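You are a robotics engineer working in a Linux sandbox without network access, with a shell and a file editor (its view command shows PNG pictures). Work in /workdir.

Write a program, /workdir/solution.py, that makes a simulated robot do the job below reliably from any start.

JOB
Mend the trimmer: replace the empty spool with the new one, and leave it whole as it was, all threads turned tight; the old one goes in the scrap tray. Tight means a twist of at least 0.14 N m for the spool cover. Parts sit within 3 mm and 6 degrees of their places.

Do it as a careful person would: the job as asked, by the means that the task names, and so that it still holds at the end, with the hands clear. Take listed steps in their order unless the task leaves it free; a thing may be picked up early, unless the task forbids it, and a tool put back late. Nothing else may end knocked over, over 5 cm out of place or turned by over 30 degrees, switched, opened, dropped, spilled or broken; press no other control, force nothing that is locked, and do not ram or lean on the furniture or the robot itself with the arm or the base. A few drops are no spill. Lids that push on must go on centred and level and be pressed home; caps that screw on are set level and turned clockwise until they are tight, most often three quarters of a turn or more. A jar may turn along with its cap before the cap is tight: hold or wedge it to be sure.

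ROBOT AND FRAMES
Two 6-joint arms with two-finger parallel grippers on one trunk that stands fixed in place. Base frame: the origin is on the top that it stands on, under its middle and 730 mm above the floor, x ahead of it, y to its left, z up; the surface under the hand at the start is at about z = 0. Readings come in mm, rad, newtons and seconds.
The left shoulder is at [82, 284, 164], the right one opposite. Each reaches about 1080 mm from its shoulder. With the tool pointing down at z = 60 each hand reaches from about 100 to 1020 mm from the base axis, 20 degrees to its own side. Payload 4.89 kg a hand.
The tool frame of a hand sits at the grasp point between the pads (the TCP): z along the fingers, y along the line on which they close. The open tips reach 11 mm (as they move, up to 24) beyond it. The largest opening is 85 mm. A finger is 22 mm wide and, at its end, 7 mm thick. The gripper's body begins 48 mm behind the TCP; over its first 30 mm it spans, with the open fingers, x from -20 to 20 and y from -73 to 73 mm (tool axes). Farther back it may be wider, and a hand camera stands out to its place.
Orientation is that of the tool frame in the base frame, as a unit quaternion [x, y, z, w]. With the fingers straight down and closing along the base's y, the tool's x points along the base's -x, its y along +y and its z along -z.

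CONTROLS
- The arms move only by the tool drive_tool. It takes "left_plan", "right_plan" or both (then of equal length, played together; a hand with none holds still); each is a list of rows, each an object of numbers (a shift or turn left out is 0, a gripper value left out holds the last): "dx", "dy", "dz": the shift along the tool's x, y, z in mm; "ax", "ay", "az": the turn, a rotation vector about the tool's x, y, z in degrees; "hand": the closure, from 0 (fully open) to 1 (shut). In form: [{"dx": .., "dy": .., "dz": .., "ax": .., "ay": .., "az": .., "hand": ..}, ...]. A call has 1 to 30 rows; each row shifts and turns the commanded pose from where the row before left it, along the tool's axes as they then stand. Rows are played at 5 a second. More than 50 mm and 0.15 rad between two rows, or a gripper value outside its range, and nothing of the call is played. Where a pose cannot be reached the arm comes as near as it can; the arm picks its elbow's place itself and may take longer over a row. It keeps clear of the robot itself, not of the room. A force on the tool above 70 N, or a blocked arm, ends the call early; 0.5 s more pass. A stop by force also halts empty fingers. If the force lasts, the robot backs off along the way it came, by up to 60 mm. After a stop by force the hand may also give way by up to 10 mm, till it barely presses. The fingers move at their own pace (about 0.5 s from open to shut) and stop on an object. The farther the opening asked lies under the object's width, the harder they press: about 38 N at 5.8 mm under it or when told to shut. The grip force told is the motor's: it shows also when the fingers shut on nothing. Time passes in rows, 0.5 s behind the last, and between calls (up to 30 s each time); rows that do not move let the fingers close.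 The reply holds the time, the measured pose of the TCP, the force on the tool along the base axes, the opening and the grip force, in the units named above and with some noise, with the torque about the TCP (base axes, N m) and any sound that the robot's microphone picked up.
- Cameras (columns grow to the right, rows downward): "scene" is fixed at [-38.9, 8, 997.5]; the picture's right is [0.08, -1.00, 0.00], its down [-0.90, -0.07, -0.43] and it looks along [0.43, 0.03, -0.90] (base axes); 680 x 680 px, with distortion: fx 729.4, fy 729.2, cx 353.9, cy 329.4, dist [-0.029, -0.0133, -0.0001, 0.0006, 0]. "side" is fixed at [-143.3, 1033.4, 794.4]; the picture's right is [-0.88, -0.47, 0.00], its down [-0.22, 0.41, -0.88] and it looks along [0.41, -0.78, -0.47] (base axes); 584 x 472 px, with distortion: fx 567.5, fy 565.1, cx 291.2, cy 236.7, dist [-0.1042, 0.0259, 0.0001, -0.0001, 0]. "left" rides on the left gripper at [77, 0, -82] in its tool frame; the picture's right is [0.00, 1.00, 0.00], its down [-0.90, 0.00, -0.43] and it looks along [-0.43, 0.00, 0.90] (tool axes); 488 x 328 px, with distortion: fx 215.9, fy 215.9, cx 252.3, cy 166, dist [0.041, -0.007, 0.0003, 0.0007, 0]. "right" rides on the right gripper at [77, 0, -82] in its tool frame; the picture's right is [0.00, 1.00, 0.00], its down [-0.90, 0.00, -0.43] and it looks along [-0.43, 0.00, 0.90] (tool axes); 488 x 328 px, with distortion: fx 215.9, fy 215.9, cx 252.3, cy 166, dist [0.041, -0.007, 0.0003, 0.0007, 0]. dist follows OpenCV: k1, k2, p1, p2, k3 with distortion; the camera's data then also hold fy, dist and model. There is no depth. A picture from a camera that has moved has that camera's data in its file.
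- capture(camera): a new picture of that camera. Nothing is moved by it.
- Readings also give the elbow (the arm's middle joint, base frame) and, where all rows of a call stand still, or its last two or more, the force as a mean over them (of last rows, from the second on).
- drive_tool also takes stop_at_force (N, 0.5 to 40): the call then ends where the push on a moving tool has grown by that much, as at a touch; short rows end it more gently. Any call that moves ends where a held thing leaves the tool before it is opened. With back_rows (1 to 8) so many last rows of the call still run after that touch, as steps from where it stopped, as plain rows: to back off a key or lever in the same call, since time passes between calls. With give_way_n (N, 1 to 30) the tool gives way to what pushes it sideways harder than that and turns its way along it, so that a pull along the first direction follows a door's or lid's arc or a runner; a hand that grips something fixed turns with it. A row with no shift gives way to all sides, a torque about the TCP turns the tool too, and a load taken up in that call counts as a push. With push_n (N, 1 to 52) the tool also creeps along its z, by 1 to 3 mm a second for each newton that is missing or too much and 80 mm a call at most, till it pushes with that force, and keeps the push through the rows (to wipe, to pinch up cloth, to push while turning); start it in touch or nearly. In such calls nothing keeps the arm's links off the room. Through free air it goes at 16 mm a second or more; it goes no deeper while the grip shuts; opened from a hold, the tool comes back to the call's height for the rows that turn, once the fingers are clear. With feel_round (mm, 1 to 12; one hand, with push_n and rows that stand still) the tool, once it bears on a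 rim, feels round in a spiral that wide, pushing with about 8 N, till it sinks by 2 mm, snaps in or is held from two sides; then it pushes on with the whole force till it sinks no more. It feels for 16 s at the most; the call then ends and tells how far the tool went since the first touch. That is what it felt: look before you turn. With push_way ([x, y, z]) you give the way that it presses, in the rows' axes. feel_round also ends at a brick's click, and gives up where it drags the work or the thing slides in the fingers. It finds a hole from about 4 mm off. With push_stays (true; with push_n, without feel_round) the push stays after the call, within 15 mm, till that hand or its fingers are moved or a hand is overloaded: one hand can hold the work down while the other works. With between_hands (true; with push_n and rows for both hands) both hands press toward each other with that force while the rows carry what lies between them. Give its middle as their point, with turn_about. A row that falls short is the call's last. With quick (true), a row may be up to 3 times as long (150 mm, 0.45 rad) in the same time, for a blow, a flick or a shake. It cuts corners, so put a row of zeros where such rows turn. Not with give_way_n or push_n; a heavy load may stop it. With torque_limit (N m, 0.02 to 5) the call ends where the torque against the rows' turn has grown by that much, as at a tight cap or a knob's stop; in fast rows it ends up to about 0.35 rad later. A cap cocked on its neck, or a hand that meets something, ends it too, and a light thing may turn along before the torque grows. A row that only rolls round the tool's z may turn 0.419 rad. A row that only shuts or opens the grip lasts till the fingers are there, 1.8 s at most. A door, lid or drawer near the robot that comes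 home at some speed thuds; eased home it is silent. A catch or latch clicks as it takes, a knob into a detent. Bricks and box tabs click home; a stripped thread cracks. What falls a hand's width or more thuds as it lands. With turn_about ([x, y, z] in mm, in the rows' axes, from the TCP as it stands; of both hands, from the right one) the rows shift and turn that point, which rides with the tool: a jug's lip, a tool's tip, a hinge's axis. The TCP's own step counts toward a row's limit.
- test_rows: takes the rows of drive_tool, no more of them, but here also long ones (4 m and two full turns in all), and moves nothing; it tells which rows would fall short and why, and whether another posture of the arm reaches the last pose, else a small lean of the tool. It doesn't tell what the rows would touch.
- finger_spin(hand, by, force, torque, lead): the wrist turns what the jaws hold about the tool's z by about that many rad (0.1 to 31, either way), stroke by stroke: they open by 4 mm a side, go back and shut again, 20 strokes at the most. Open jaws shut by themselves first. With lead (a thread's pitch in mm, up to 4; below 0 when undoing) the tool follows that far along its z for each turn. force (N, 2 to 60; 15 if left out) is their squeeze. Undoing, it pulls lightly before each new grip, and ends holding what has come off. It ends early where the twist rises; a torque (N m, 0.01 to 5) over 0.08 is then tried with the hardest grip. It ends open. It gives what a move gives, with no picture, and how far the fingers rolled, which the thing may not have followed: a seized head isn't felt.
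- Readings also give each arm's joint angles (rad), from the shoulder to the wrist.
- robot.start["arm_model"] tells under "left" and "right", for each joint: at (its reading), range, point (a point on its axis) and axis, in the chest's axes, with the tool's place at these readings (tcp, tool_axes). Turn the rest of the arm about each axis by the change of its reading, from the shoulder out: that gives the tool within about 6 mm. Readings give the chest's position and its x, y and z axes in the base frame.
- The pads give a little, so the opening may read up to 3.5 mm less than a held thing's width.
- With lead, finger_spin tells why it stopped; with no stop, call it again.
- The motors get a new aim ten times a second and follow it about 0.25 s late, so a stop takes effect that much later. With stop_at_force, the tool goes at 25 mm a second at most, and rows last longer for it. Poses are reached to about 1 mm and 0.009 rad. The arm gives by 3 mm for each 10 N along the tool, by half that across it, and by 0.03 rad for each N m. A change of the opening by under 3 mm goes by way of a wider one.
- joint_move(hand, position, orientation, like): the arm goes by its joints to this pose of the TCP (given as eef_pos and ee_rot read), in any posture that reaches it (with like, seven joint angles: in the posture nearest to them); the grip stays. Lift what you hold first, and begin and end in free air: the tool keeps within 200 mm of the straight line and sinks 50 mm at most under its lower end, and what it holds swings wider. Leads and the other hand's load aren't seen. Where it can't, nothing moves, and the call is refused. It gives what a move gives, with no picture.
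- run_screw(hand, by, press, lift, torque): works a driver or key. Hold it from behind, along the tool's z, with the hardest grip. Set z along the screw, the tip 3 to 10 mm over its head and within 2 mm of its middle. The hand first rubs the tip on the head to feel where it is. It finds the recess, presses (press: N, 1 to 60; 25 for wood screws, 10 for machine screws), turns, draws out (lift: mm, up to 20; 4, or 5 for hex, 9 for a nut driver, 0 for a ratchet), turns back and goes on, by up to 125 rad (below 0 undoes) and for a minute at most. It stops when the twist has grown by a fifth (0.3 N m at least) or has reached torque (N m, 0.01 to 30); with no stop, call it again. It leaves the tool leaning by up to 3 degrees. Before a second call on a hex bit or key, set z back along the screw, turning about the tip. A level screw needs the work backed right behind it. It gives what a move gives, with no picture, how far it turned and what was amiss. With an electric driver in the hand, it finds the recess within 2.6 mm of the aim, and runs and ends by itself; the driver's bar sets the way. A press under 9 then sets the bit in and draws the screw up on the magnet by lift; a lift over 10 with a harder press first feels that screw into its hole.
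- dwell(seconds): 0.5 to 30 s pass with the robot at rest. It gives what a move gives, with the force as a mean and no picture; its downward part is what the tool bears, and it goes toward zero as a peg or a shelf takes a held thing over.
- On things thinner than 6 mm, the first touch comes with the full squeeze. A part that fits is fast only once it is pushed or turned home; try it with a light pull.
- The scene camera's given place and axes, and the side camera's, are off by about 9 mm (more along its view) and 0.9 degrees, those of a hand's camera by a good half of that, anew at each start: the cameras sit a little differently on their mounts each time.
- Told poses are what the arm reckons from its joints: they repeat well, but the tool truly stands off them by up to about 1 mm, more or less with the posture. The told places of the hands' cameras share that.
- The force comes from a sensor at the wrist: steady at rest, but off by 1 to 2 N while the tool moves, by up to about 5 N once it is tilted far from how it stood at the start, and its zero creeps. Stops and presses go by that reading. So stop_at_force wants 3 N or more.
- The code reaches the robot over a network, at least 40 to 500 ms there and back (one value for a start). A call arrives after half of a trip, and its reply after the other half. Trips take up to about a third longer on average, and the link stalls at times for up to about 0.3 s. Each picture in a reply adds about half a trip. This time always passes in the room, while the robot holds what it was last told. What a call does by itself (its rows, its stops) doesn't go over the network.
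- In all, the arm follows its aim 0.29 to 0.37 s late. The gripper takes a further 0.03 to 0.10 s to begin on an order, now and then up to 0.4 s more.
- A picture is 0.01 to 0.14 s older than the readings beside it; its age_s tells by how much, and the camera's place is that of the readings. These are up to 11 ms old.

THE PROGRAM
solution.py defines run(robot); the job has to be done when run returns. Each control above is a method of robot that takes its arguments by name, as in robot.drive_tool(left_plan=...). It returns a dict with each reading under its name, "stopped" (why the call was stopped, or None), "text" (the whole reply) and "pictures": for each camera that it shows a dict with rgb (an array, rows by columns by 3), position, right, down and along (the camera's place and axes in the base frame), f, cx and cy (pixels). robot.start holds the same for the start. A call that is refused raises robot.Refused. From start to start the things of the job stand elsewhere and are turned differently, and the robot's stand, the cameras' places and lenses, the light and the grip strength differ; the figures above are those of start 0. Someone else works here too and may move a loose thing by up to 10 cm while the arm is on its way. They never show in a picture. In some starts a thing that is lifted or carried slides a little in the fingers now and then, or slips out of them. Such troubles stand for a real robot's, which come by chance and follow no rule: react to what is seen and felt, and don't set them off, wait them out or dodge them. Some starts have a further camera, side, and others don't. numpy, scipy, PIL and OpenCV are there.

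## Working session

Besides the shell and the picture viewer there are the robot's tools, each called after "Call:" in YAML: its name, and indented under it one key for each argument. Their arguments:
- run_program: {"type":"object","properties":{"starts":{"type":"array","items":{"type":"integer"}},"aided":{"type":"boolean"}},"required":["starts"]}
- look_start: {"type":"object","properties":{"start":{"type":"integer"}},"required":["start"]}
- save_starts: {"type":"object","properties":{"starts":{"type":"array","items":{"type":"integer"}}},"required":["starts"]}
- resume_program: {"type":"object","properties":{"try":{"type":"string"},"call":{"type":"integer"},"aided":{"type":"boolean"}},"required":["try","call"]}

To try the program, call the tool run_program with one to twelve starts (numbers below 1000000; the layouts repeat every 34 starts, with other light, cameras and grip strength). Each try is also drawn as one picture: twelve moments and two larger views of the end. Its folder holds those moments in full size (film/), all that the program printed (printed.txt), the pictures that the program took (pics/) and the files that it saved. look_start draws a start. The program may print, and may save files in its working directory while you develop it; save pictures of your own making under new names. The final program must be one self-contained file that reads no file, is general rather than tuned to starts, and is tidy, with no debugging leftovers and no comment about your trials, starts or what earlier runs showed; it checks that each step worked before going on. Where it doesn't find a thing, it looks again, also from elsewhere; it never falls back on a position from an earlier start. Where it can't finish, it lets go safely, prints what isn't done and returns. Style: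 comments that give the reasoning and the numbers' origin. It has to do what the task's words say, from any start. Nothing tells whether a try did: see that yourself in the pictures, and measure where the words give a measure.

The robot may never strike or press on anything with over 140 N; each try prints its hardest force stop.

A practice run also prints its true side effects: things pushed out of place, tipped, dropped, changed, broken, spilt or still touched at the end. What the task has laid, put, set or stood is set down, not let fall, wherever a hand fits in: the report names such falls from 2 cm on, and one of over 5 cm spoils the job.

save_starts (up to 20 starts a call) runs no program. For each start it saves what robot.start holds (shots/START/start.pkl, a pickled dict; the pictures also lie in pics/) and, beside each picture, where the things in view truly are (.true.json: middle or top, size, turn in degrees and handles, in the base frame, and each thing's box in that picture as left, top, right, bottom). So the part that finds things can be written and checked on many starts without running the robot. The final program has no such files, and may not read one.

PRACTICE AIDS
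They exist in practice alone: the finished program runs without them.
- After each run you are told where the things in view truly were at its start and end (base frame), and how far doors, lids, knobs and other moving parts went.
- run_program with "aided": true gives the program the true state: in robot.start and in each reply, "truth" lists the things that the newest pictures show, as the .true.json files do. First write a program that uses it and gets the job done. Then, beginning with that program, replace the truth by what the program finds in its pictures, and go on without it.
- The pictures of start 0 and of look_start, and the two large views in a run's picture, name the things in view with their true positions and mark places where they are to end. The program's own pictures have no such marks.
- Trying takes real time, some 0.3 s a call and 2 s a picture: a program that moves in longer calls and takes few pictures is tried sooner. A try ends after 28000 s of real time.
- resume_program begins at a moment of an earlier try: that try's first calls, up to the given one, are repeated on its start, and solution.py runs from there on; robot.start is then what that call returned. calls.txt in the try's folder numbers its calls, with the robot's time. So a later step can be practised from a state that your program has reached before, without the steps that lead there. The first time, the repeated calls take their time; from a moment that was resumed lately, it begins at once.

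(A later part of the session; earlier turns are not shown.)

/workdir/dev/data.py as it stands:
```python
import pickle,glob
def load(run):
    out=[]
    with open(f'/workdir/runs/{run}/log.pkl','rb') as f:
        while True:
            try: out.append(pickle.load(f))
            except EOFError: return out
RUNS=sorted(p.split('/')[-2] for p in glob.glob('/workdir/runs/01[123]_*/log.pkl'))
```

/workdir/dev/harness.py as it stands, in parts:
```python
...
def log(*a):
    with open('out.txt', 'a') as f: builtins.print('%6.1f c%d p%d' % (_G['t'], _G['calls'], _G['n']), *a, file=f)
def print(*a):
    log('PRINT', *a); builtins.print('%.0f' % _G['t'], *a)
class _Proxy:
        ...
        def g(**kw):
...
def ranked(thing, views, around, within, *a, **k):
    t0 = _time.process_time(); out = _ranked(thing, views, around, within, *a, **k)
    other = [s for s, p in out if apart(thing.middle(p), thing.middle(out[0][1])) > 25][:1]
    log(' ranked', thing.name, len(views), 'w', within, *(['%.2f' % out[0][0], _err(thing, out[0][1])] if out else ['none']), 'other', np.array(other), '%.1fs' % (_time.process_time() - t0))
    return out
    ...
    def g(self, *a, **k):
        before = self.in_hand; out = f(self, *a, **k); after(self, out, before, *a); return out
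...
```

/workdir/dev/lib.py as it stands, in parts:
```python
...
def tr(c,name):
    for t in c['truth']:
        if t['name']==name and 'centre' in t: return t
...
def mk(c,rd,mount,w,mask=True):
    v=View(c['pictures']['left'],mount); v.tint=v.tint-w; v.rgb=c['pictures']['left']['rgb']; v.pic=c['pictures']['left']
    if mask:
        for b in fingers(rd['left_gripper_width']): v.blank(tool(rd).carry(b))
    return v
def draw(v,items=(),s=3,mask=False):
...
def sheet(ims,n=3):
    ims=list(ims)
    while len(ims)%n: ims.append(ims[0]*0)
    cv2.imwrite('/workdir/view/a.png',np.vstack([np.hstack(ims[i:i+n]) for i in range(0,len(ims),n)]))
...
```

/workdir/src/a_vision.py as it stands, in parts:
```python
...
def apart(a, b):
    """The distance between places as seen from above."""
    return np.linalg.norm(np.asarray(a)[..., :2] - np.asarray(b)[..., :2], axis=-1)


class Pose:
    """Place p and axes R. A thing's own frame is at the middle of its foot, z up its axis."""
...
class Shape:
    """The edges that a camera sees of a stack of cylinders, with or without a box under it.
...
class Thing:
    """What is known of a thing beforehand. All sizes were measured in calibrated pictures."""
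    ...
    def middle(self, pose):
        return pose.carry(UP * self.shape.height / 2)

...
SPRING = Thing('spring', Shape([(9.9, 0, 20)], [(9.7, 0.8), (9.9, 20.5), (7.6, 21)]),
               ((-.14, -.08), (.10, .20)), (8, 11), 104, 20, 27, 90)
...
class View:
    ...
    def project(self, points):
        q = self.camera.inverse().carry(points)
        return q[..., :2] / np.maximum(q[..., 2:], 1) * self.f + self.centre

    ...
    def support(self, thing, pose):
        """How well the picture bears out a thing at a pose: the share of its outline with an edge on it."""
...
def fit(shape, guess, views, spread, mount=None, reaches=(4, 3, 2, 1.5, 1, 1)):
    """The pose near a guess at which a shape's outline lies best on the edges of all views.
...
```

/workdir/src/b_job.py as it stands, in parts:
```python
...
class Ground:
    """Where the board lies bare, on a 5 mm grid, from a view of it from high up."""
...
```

```bash
cd /workdir; cat runs/022*/out.txt | cut -c1-700
```

```text
   0.0 c0 p0 {'stopped': None, 'text': 'every row is in reach', 'every row is in reach': '', 'pictures': {}}
   0.0 c0 p0 {'stopped': None, 'text': "left hand would fall short: row 5 (row 5: the arm would meet the robot's body; short by 27.0 mm and 0.0 rad; no clear posture reaches the last pose from here; it does with the tool turned by [-0.192, 0.192, 0.0] rad about the base axes)", 'left hand would fall short': "row 5 (row 5: the arm would meet the robot's body; short by 27.0 mm and 0.0 rad; no clear posture reaches the last pose from here; it does with the tool turned by [-0.192, 0.192, 0.0] rad about the base axes)", 'pictures': {}}
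   0.0 c0 p0 {'stopped': None, 'text': "left hand would fall short: row 15 (row 15: the arm would meet the robot's body; short by 27.0 mm and 0.0 rad; no clear posture reaches the last pose from here; it does with the tool turned by [-0.192, 0.192, 0.0] rad about the base axes)", 'left hand would fall short': "row 15 (row 15: the arm would meet the robot's body; short by 27.0 mm and 0.0 rad; no clear posture reaches the last pose from here; it does with the tool turned by [-0.192, 0.192, 0.0] rad about the base axes)", 'pictures': {}}
   0.0 c0 p0 {'stopped': None, 'text': 'every row is in reach', 'every row is in reach': '', 'pictures': {}}
   0.0 c0 p0 yaw 0
   0.0 c0 p0 540 . . . . . . . . . . . . . . . . . . . # #
   0.0 c0 p0 500 . . . . . . . . . . . . . . . . . . . # #
   0.0 c0 p0 460 . . . . . . . . . . . . . . . . . . # # #
   0.0 c0 p0 420 . . . . . . . . . . . . . . . . . . # # #
   0.0 c0 p0 380 . . . . . . . . . . . . . . . . . . # # #
   0.0 c0 p0 340 . . . . . . . . . . . . . . . . . . . . #
   0.0 c0 p0 300 . . . . . . . . . . . . . . . . . . . . #
   0.0 c0 p0 260 . . # # # # # . . . . . . . . . . # # # .
   0.0 c0 p0 220 . # # # # # # # . . . . . . . . # # # # #
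   0.0 c0 p0 180 # # # # # # # # . . . . . . . . # # # # #
   0.0 c0 p0 140 # # # # # # # # # . . . . . . # # # # # #
   0.0 c0 p0 100 # # # # # # # # # . . . # . . # # # # # #
   0.0 c0 p0 yaw 90
   0.0 c0 p0 540 . . . . . . . . . . . . . . . . . . . # #
   0.0 c0 p0 500 . . . . . . . . . . . . . . . . . . . # #
   0.0 c0 p0 460 . . . . . . . . . . . . . . . . . . # # #
   0.0 c0 p0 420 . . . . . . . . . . . . . . . . . . # # #
   0.0 c0 p0 380 . . . . . . . . . . . . . . . . . . # # #
   0.0 c0 p0 340 . . . . . . . . . . . . . . . . . . . . #
   0.0 c0 p0 300 . . . . . . . . . . . . . . . . . . . . #
   0.0 c0 p0 260 . . # # # # # . . . . . . . . . . . . . .
   0.0 c0 p0 220 . # # # # # # # . . . . . . . . . # # # #
   0.0 c0 p0 180 # # # # # # # # . . . . . . . # # # # # #
   0.0 c0 p0 140 # # # # # # # # # . . . . . . # # # # # #
   0.0 c0 p0 100 # # # # # # # # # . . . # . # # # # # # #
   0.0 c0 p0 yaw -90
   0.0 c0 p0 540 . . . . . . . . . . . . . . . . . . . # #
   0.0 c0 p0 500 . . . . . . . . . . . . . . . . . . . # #
   0.0 c0 p0 460 . . . . . . . . . . . . . . . . . . # # #
   0.0 c0 p0 420 . . . . . . . . . . . . . . . . . . # # #
   0.0 c0 p0 380 . . . . . . . . . . . . . . . . . . # # #
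   0.0 c0 p0 340 . . . . . . . . . . . . . . . . . . . . #
   0.0 c0 p0 300 . . . . . . . . . . . . . . . . . . . . #
   0.0 c0 p0 260 . . # # # # # . . . . . . . . . . . . . .
   0.0 c0 p0 220 . # # # # # # # . . . . . . . . . # # # #
   0.0 c0 p0 180 # # # # # # # # . . . . . . . . # # # # #
   0.0 c0 p0 140 # # # # # # # # # . . . . . . . # # # # #
   0.0 c0 p0 100 # # # # # # # # # . . . # . . # # # # # #
   0.0 c0 p0 175.4
```

```bash
cd /workdir/dev; cat > lib2.py <<'EOF'
from lib import *
import a_vision as A
exec(open('/workdir/src/b_job.py').read(), A.__dict__)
from a_vision import *
EOF
cat > u4.py <<'EOF'
from lib2 import *
ims=[]
for run in ('020_start32','020_start6','020_start28','020_start30','020_start31','020_start33'):
    L=load(run); e=L[6]; who,c,rd,mount,w=L[8][0],e[1],e[2],L[8][3],L[8][4]
    v=mk(c,rd,mount,w); h=tr(c,'bump button')['centre']; g=Ground(v,np.array([h[0],h[1],12.]))
    im=draw(v,s=1.3)
    for q,r in zip(v.project(g.places),g.room):
        if r>0: cv2.circle(im,tuple(int(x) for x in q*1.3),0,(255,0,0) if r<60 else (0,0,255),-1)
    ims.append(im)
sheet(ims)
EOF
python u4.py
```

```text
(no output)
```

View /workdir/view/a.png

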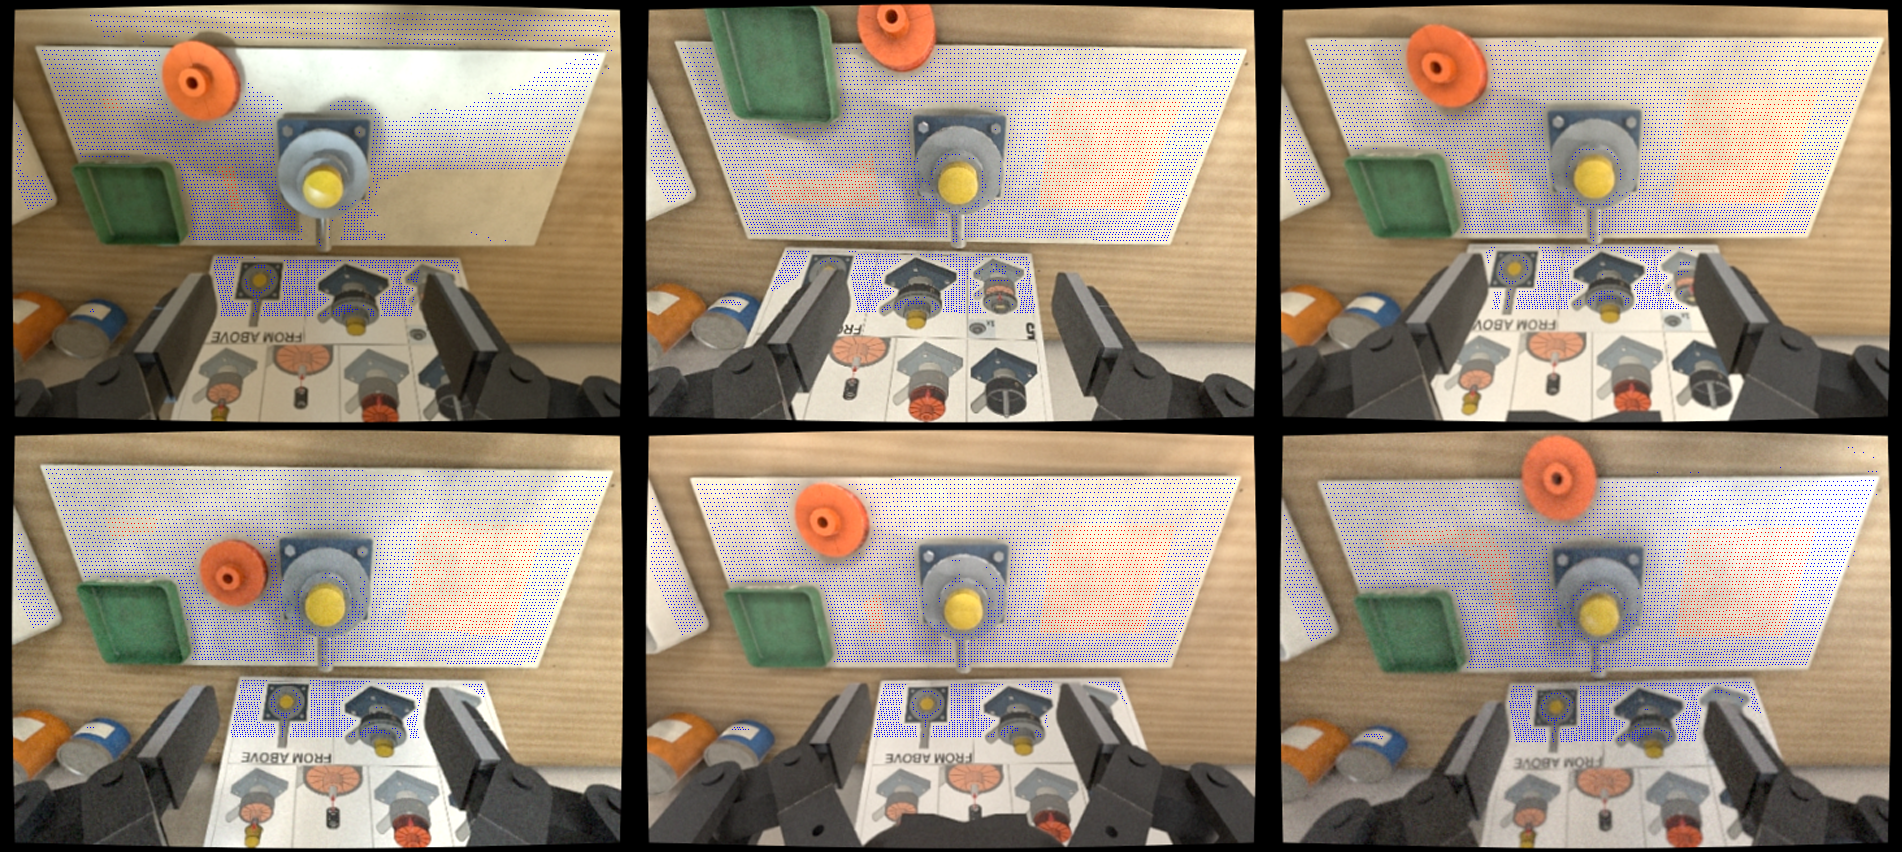

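```bash
cd /workdir/dev; cat > u5.py <<'EOF'
from lib2 import *
import glob
B=Thing('board',Shape(box=(140,350,12)))
for run in sorted(p.split('/')[-2] for p in glob.glob('/workdir/runs/0[12][056]_*/log.pkl')):
    try: L=load(run)
    except Exception: continue
    if len(L)<9 or len(L[0])<5: continue
    vs=[mk(L[k][1],L[k][2],L[8][3],L[8][4]) for k in (6,7)]; h=np.array(tr(L[6][1],'bump button')['centre'])
    out=[]
    for off in ((0,0),(15,25),(-15,-30),(5,50)):
        g=Pose([h[0]+off[0],h[1]+off[1],0])
        f=fit(B.shape,g,vs,(20,40,0,0,0,.03),reaches=(14,10,6,4,2,1.5))
        out.append('%s %.2f %.2f'%(f.p[:2]-[365,h[1]],*[v.support(B,f) for v in vs]))
    print(run,*out,sep=' | ')
EOF
python u5.py
cat > u6.py <<'EOF'
from lib2 import *
import glob
from multiprocessing import Pool
def one(run):
    L=load(run); out=[]; hy=tr(L[6][1],'bump button')['centre'][1]
    for a,b in zip(L[6:],L[7:]):
        if a[0]!='search' or b[0]!='search': continue
        pa,pb=np.array(a[2]['left_eef_pos']),np.array(b[2]['left_eef_pos'])
        if abs(np.linalg.norm(pa-pb)-70)>4 or abs(pb[2]-215)<5: continue
        vs=[mk5(a),mk5(b)]; t=tr(b[1],'coil spring')
        R=ranked(SPRING,vs,pb,400); T=F=0; w=None
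        for s,p in R:
            m=SPRING.middle(p)
            if t and apart(m,t['centre'])<12: T=max(T,s)
            elif m[0]<535 and not(abs(m[0]-360)<60 and abs(m[1]-hy)<66) and s>F: F,w=s,m
        if T or F>.2: out.append('z%d T%.2f F%.2f %s'%(pb[2],T,F,w.astype(int) if F>.2 else ''))
    return run,out
runs=sorted(p.split('/')[-2] for p in glob.glob('/workdir/runs/0[12][06]_*/log.pkl') if '010' not in p)
with Pool(2) as P:
    for r,o in P.imap(one,runs): print(r,'; '.join(o))
EOF
python u6.py
```

```text
015_start24 | [-0.09 -1.56] 0.48 0.46 | [-0.09 -1.55] 0.48 0.46 | [-0.1  -1.56] 0.48 0.46 | [ 0.15 21.77] 0.11 0.13
015_start25 | [0.36 2.57] 0.58 0.61 | [0.37 2.58] 0.58 0.61 | [  0.65 -49.27] 0.21 0.34 | [0.36 2.6 ] 0.58 0.61
016_start24 | [ 0.87 -0.43] 0.52 0.57 | [ 0.87 -0.41] 0.52 0.57 | [  0.5  -52.58] 0.15 0.35 | [0.96 9.17] 0.24 0.28
016_start25 | [0.7 2.9] 0.59 0.61 | [0.7  2.91] 0.59 0.61 | [  0.83 -48.87] 0.21 0.34 | [0.7  2.91] 0.59 0.61
016_start26 | [-0.1  -1.94] 0.61 0.60 | [-0.09 -1.93] 0.61 0.60 | [-0.1  -1.95] 0.61 0.60 | [-0.1  -1.91] 0.61 0.60
016_start27 | [-0.62 -1.86] 0.55 0.58 | [-0.63 -1.86] 0.55 0.58 | [-0.63 -1.87] 0.55 0.58 | [-0.51 39.39] 0.03 0.03
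020_start15 | [ 0.44 -1.48] 0.54 0.56 | [ 0.44 -1.48] 0.54 0.56 | [ 0.43 -1.48] 0.54 0.56 | [ 0.44 -1.47] 0.54 0.56
020_start28 | [0.12 2.63] 0.59 0.63 | [0.12 2.63] 0.59 0.63 | [  0.3 -49.2] 0.19 0.32 | [0.11 2.65] 0.59 0.63
020_start29 | [ 0.11 -1.57] 0.60 0.57 | [ 0.11 -1.56] 0.60 0.57 | [ 0.11 -1.58] 0.60 0.57 | [ 0.47 64.03] 0.11 0.12
020_start30 | [ 0.69 -0.87] 0.50 0.49 | [ 0.7  -0.86] 0.50 0.49 | [  0.49 -51.57] 0.19 0.35 | [ 0.7  -0.86] 0.50 0.49
020_start31 | [0.7  0.87] 0.65 0.62 | [0.7  0.88] 0.65 0.62 | [  0.69 -50.76] 0.28 0.35 | [0.7  0.89] 0.65 0.62
020_start32 | [ 0.36 -0.6 ] 0.56 0.57 | [ 0.36 -0.6 ] 0.56 0.57 | [ 0.36 -0.61] 0.56 0.57 | [ 0.36 -0.59] 0.56 0.57
020_start33 | [-0.64  1.32] 0.61 0.63 | [-0.64  1.33] 0.61 0.63 | [ -0.5  -50.36] 0.22 0.35 | [-0.64  1.34] 0.61 0.63
020_start6 | [-0.04  0.78] 0.71 0.72 | [-0.04  0.8 ] 0.70 0.72 | [ -0.43 -51.97] 0.19 0.30 | [ 0.53 52.73] 0.03 0.24
016_start24 z189 T0.00 F0.21 [ 434 -145   29]; z189 T0.49 F0.03 ; z189 T0.00 F0.26 [ 449 -163   22]
016_start25 z189 T0.00 F0.20 [ 436 -144   22]; z190 T0.00 F0.21 [231  32  12]; z190 T0.41 F0.02 ; z189 T0.00 F0.25 [ 447 -159   21]
016_start26 z189 T0.53 F0.22 [ 438 -147   10]; z189 T0.49 F0.00 ; z189 T0.00 F0.22 [381 293  10]
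016_start27 z189 T0.00 F0.24 [ 434 -149   22]; z189 T0.39 F0.16 
020_start15 z189 T0.49 F0.18 ; z190 T0.55 F0.00 
020_start28 z189 T0.46 F0.19 
020_start29 z190 T0.51 F0.18 ; z189 T0.46 F0.21 [324 -66  21]; z189 T0.56 F0.23 [328 -58  21]
020_start30 z189 T0.00 F0.27 [ 446 -168   21]; z189 T0.44 F0.16 
020_start31 z189 T0.00 F0.20 [ 435 -197   34]; z190 T0.36 F0.22 [279 179   9]; z190 T0.43 F0.20 [234 415  10]
020_start32 z189 T0.00 F0.22 [435 -99  22]; z190 T0.55 F0.22 [269 -72  22]; z189 T0.54 F0.19 ; z189 T0.52 F0.17 ; z190 T0.00 F0.25 [232 521  10]; z190 T0.00 F0.22 [233 521   9]; z189 T0.00 F0.21 [230 519  10]; z190 T0.00 F0.24 [230 519   9]; z190 T0.00 F0.24 [230 519   9]; z190 T0.00 F0.21 [230 519   9]; z190 T0.00 F0.22 [230 520   8]; z189 T0.00 F0.21 [230 519   9]; z189 T0.00 F0.21 [230 520  10]; z189 T0.00 F0.22 [230 520  11]; z189 T0.00 F0.21 [230 519   9]; z189 T0.00 F0.21 [230 519   9]; z189 T0.00 F0.23 [230 519   9]; z189 T0.00 F0.24 [230 519  10]
020_start33 z190 T0.33 F0.19 ; z189 T0.27 F0.10 ; z329 T0.31 F0.28 [ 439 -164   12]; z189 T0.30 F0.14 ; z189 T0.35 F0.00 ; z189 T0.29 F0.15 ; z190 T0.29 F0.00 ; z189 T0.32 F0.03 ; z190 T0.37 F0.00 ; z189 T0.32 F0.03 ; z190 T0.00 F0.26 [382 298  22]
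020_start6 z328 T0.00 F0.24 [237 465  10]; z330 T0.00 F0.26 [ 234 -206    9]; z327 T0.00 F0.25 [236 466  10]; z190 T0.51 F0.49 [503 -81  21]; z190 T0.47 F0.00 ; z190 T0.45 F0.16 ; z189 T0.42 F0.00 ; z189 T0.47 F0.34 [505 -78  20]; z190 T0.39 F0.00 
```

```bash
cd /workdir; for r in 28 31 30; do sed -n '/ranked new spool 2 w 150/,$p' runs/020_start$r/out.txt | grep -vE 'stop drive_tool row [0-9]+ F|seen_in_seat|ranked .* 2 w' | cut -c1-130 | awk '/closed new|closed cover|lower|home|feel|sank|ranked (new|cover)|review_head/' | head -36 | grep -B3 -A3 -E 'above ([1-9][0-9]|[2-9])\.' ; echo; done
```

```text
 271.3 c123 p19  ranked new spool 3 w 35 0.78 err [ 0.04  0.39 -0.67] tilt 0/0 at [258.0, 4.0, 35.0] other [0.18] 0.5s
 290.0 c136 p20  closed new spool 29.2 [ 0.13  0.   54.57] F [0.  0.1 0.6] yaw 0
 296.1 c139 p21   support review_head head 0.50 err [0.01 0.44 0.  ]
 307.7 c146 p21  lower new spool [359.23 180.02  70.  ] above 35.6 off [-0.29 -0.12] ()
 318.3 c147 p21   stop drive_tool row 5 it sank and bears again, or is hel [361.2, 180.1, 123.3] [-0.8, 0.5, 1.1] [0.02, -0.05, 0.
 318.3 c147 p21  home new spool True -1.8
 324.6 c153 p23   support review_head head 0.68 err [0.41 0.56 0.  ]
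--
 451.4 c237 p41  closed cover 56.1 [ 0.13 -0.   34.14] F [-0.8  0.4  0.8] yaw 0
 457.3 c240 p42   support review_head head 0.57 err [2.89 0.36 0.  ]
 458.9 c242 p43   support review_head head 0.57 err [2.5  0.35 0.  ]
 469.2 c247 p43  lower cover [361.89 180.36  96.  ] above 7.0 off [ 0.25 -0.33] ()
 476.1 c248 p43   stop drive_tool row 5 it sank and bears again, or is hel [359.7, 180.5, 133.1] [0.5, 0.7, 1.2] [0.02, -0.08, 0.0
 483.5 c254 p43  lower cover [361.89 180.36  96.  ] above 2.0 off [0.1  0.44] ()
 488.4 c255 p43   stop drive_tool row 5 it sank and bears again, or is hel [362.5, 180.8, 133.0] [-1.1, 1.3, 0.8] [-0.09, -0.14, 0
 494.6 c260 p43  lower cover [361.89 180.36  96.  ] above 2.6 off [0.38 0.27] ()
 494.6 c260 p43  home cover False 2.6
 508.0 c266 p43  lower cover [339.44 360.49  12.  ] above 3.0 off [-0.07 -0.53] (0,)
 511.3 c268 p43 PRINT put the cover on: the cover does not go home, and is set down for a new grip
 526.6 c278 p46  ranked cover 3 w 35 0.64 err [-0.47  0.41 -0.45] tilt 0/0 at [339.0, 360.0, 28.0] other [0.08] 0.4s
 537.6 c285 p47  closed cover 56.1 [-0.1  -0.   34.75] F [-0.6 -0.1  0.6] yaw 0

 468.2 c219 p40  ranked cover 3 w 35 0.65 err [-0.06  1.33 -0.28] tilt 0/0 at [386.0, 260.0, 28.0] other [0.11] 0.5s
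 486.0 c229 p41  closed cover 55.9 [ 0.43 -0.   34.67] F [-0.1  0.1  0.5] yaw 0
 492.4 c232 p42   support review_head head 0.47 err [0.39 1.01 0.  ]
 506.5 c239 p42  lower cover [359.91  80.87  96.  ] above 19.7 off [ 0.33 -0.71] ()
 514.0 c240 p42   stop drive_tool row 5 it sank and bears again, or is hel [360.1, 80.2, 129.1] [0.2, 1.0, 0.7] [-0.03, -0.09, 0.0
 514.0 c240 p42  home cover True -1.8
 521.6 c246 p44   support review_head head 0.54 err [-0.11  1.19  0.  ]

 445.3 c236 p41  closed cover 56.0 [ 0.08 -0.   34.02] F [0.2 0.1 0.9] yaw 0
 451.3 c239 p42   support review_head head 0.58 err [2.21 0.46 0.  ]
 453.0 c241 p43   support review_head head 0.59 err [2.2  0.64 0.  ]
 463.4 c246 p43  lower cover [362.21 130.46  96.  ] above 2.3 off [0.07 0.28] ()
 470.6 c247 p43   stop drive_tool row 5 it sank and bears again, or is hel [360.6, 130.1, 129.0] [0.6, 1.0, 0.9] [-0.04, 0.07, 0.0
 470.6 c247 p43  home cover True -1.6
 476.8 c253 p45   support review_head head 0.53 err [0.02 0.42 0.  ]
```

```bash
cd /workdir && ls . src dev && wc -l src/*.py && cat dev/mk.sh
```

```text
.:
dev
mont.py
pics
runs
shots
solution.py
src
start0
view

dev:
a_vision_v1.py
b_job_v1.py
ba.pkl
ba.py
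base.py
data.py
e1.py
e2.py
e3.py
e4.py
events.py
harness.py
lib.py
lib2.py
mk.sh
mm.pkl
o0.txt
o1.txt
pr.sh
quiet.py
s1.py
s2.py
s3.py
sheet.py
sum.py
t1.py
t10.py
t2.py
t3.py
t4.py
t5.py
t6.py
t7.py
t8.py
t9.py
u1.py
u2.py
u3.py
u4.py
u5.py
u6.py
vis.py
x1.py

src:
a_vision.py
b_job.py
  395 src/a_vision.py
  572 src/b_job.py
  967 total
#!/bin/bash
# mk.sh [dev|final] [extra]
cd /workdir
if [ "$1" = final ]; then cat src/a_vision.py src/b_job.py > solution.py; else cat src/a_vision.py src/b_job.py dev/harness.py $2 > solution.py; fi
python -c "import solution" && rm -rf __pycache__
```

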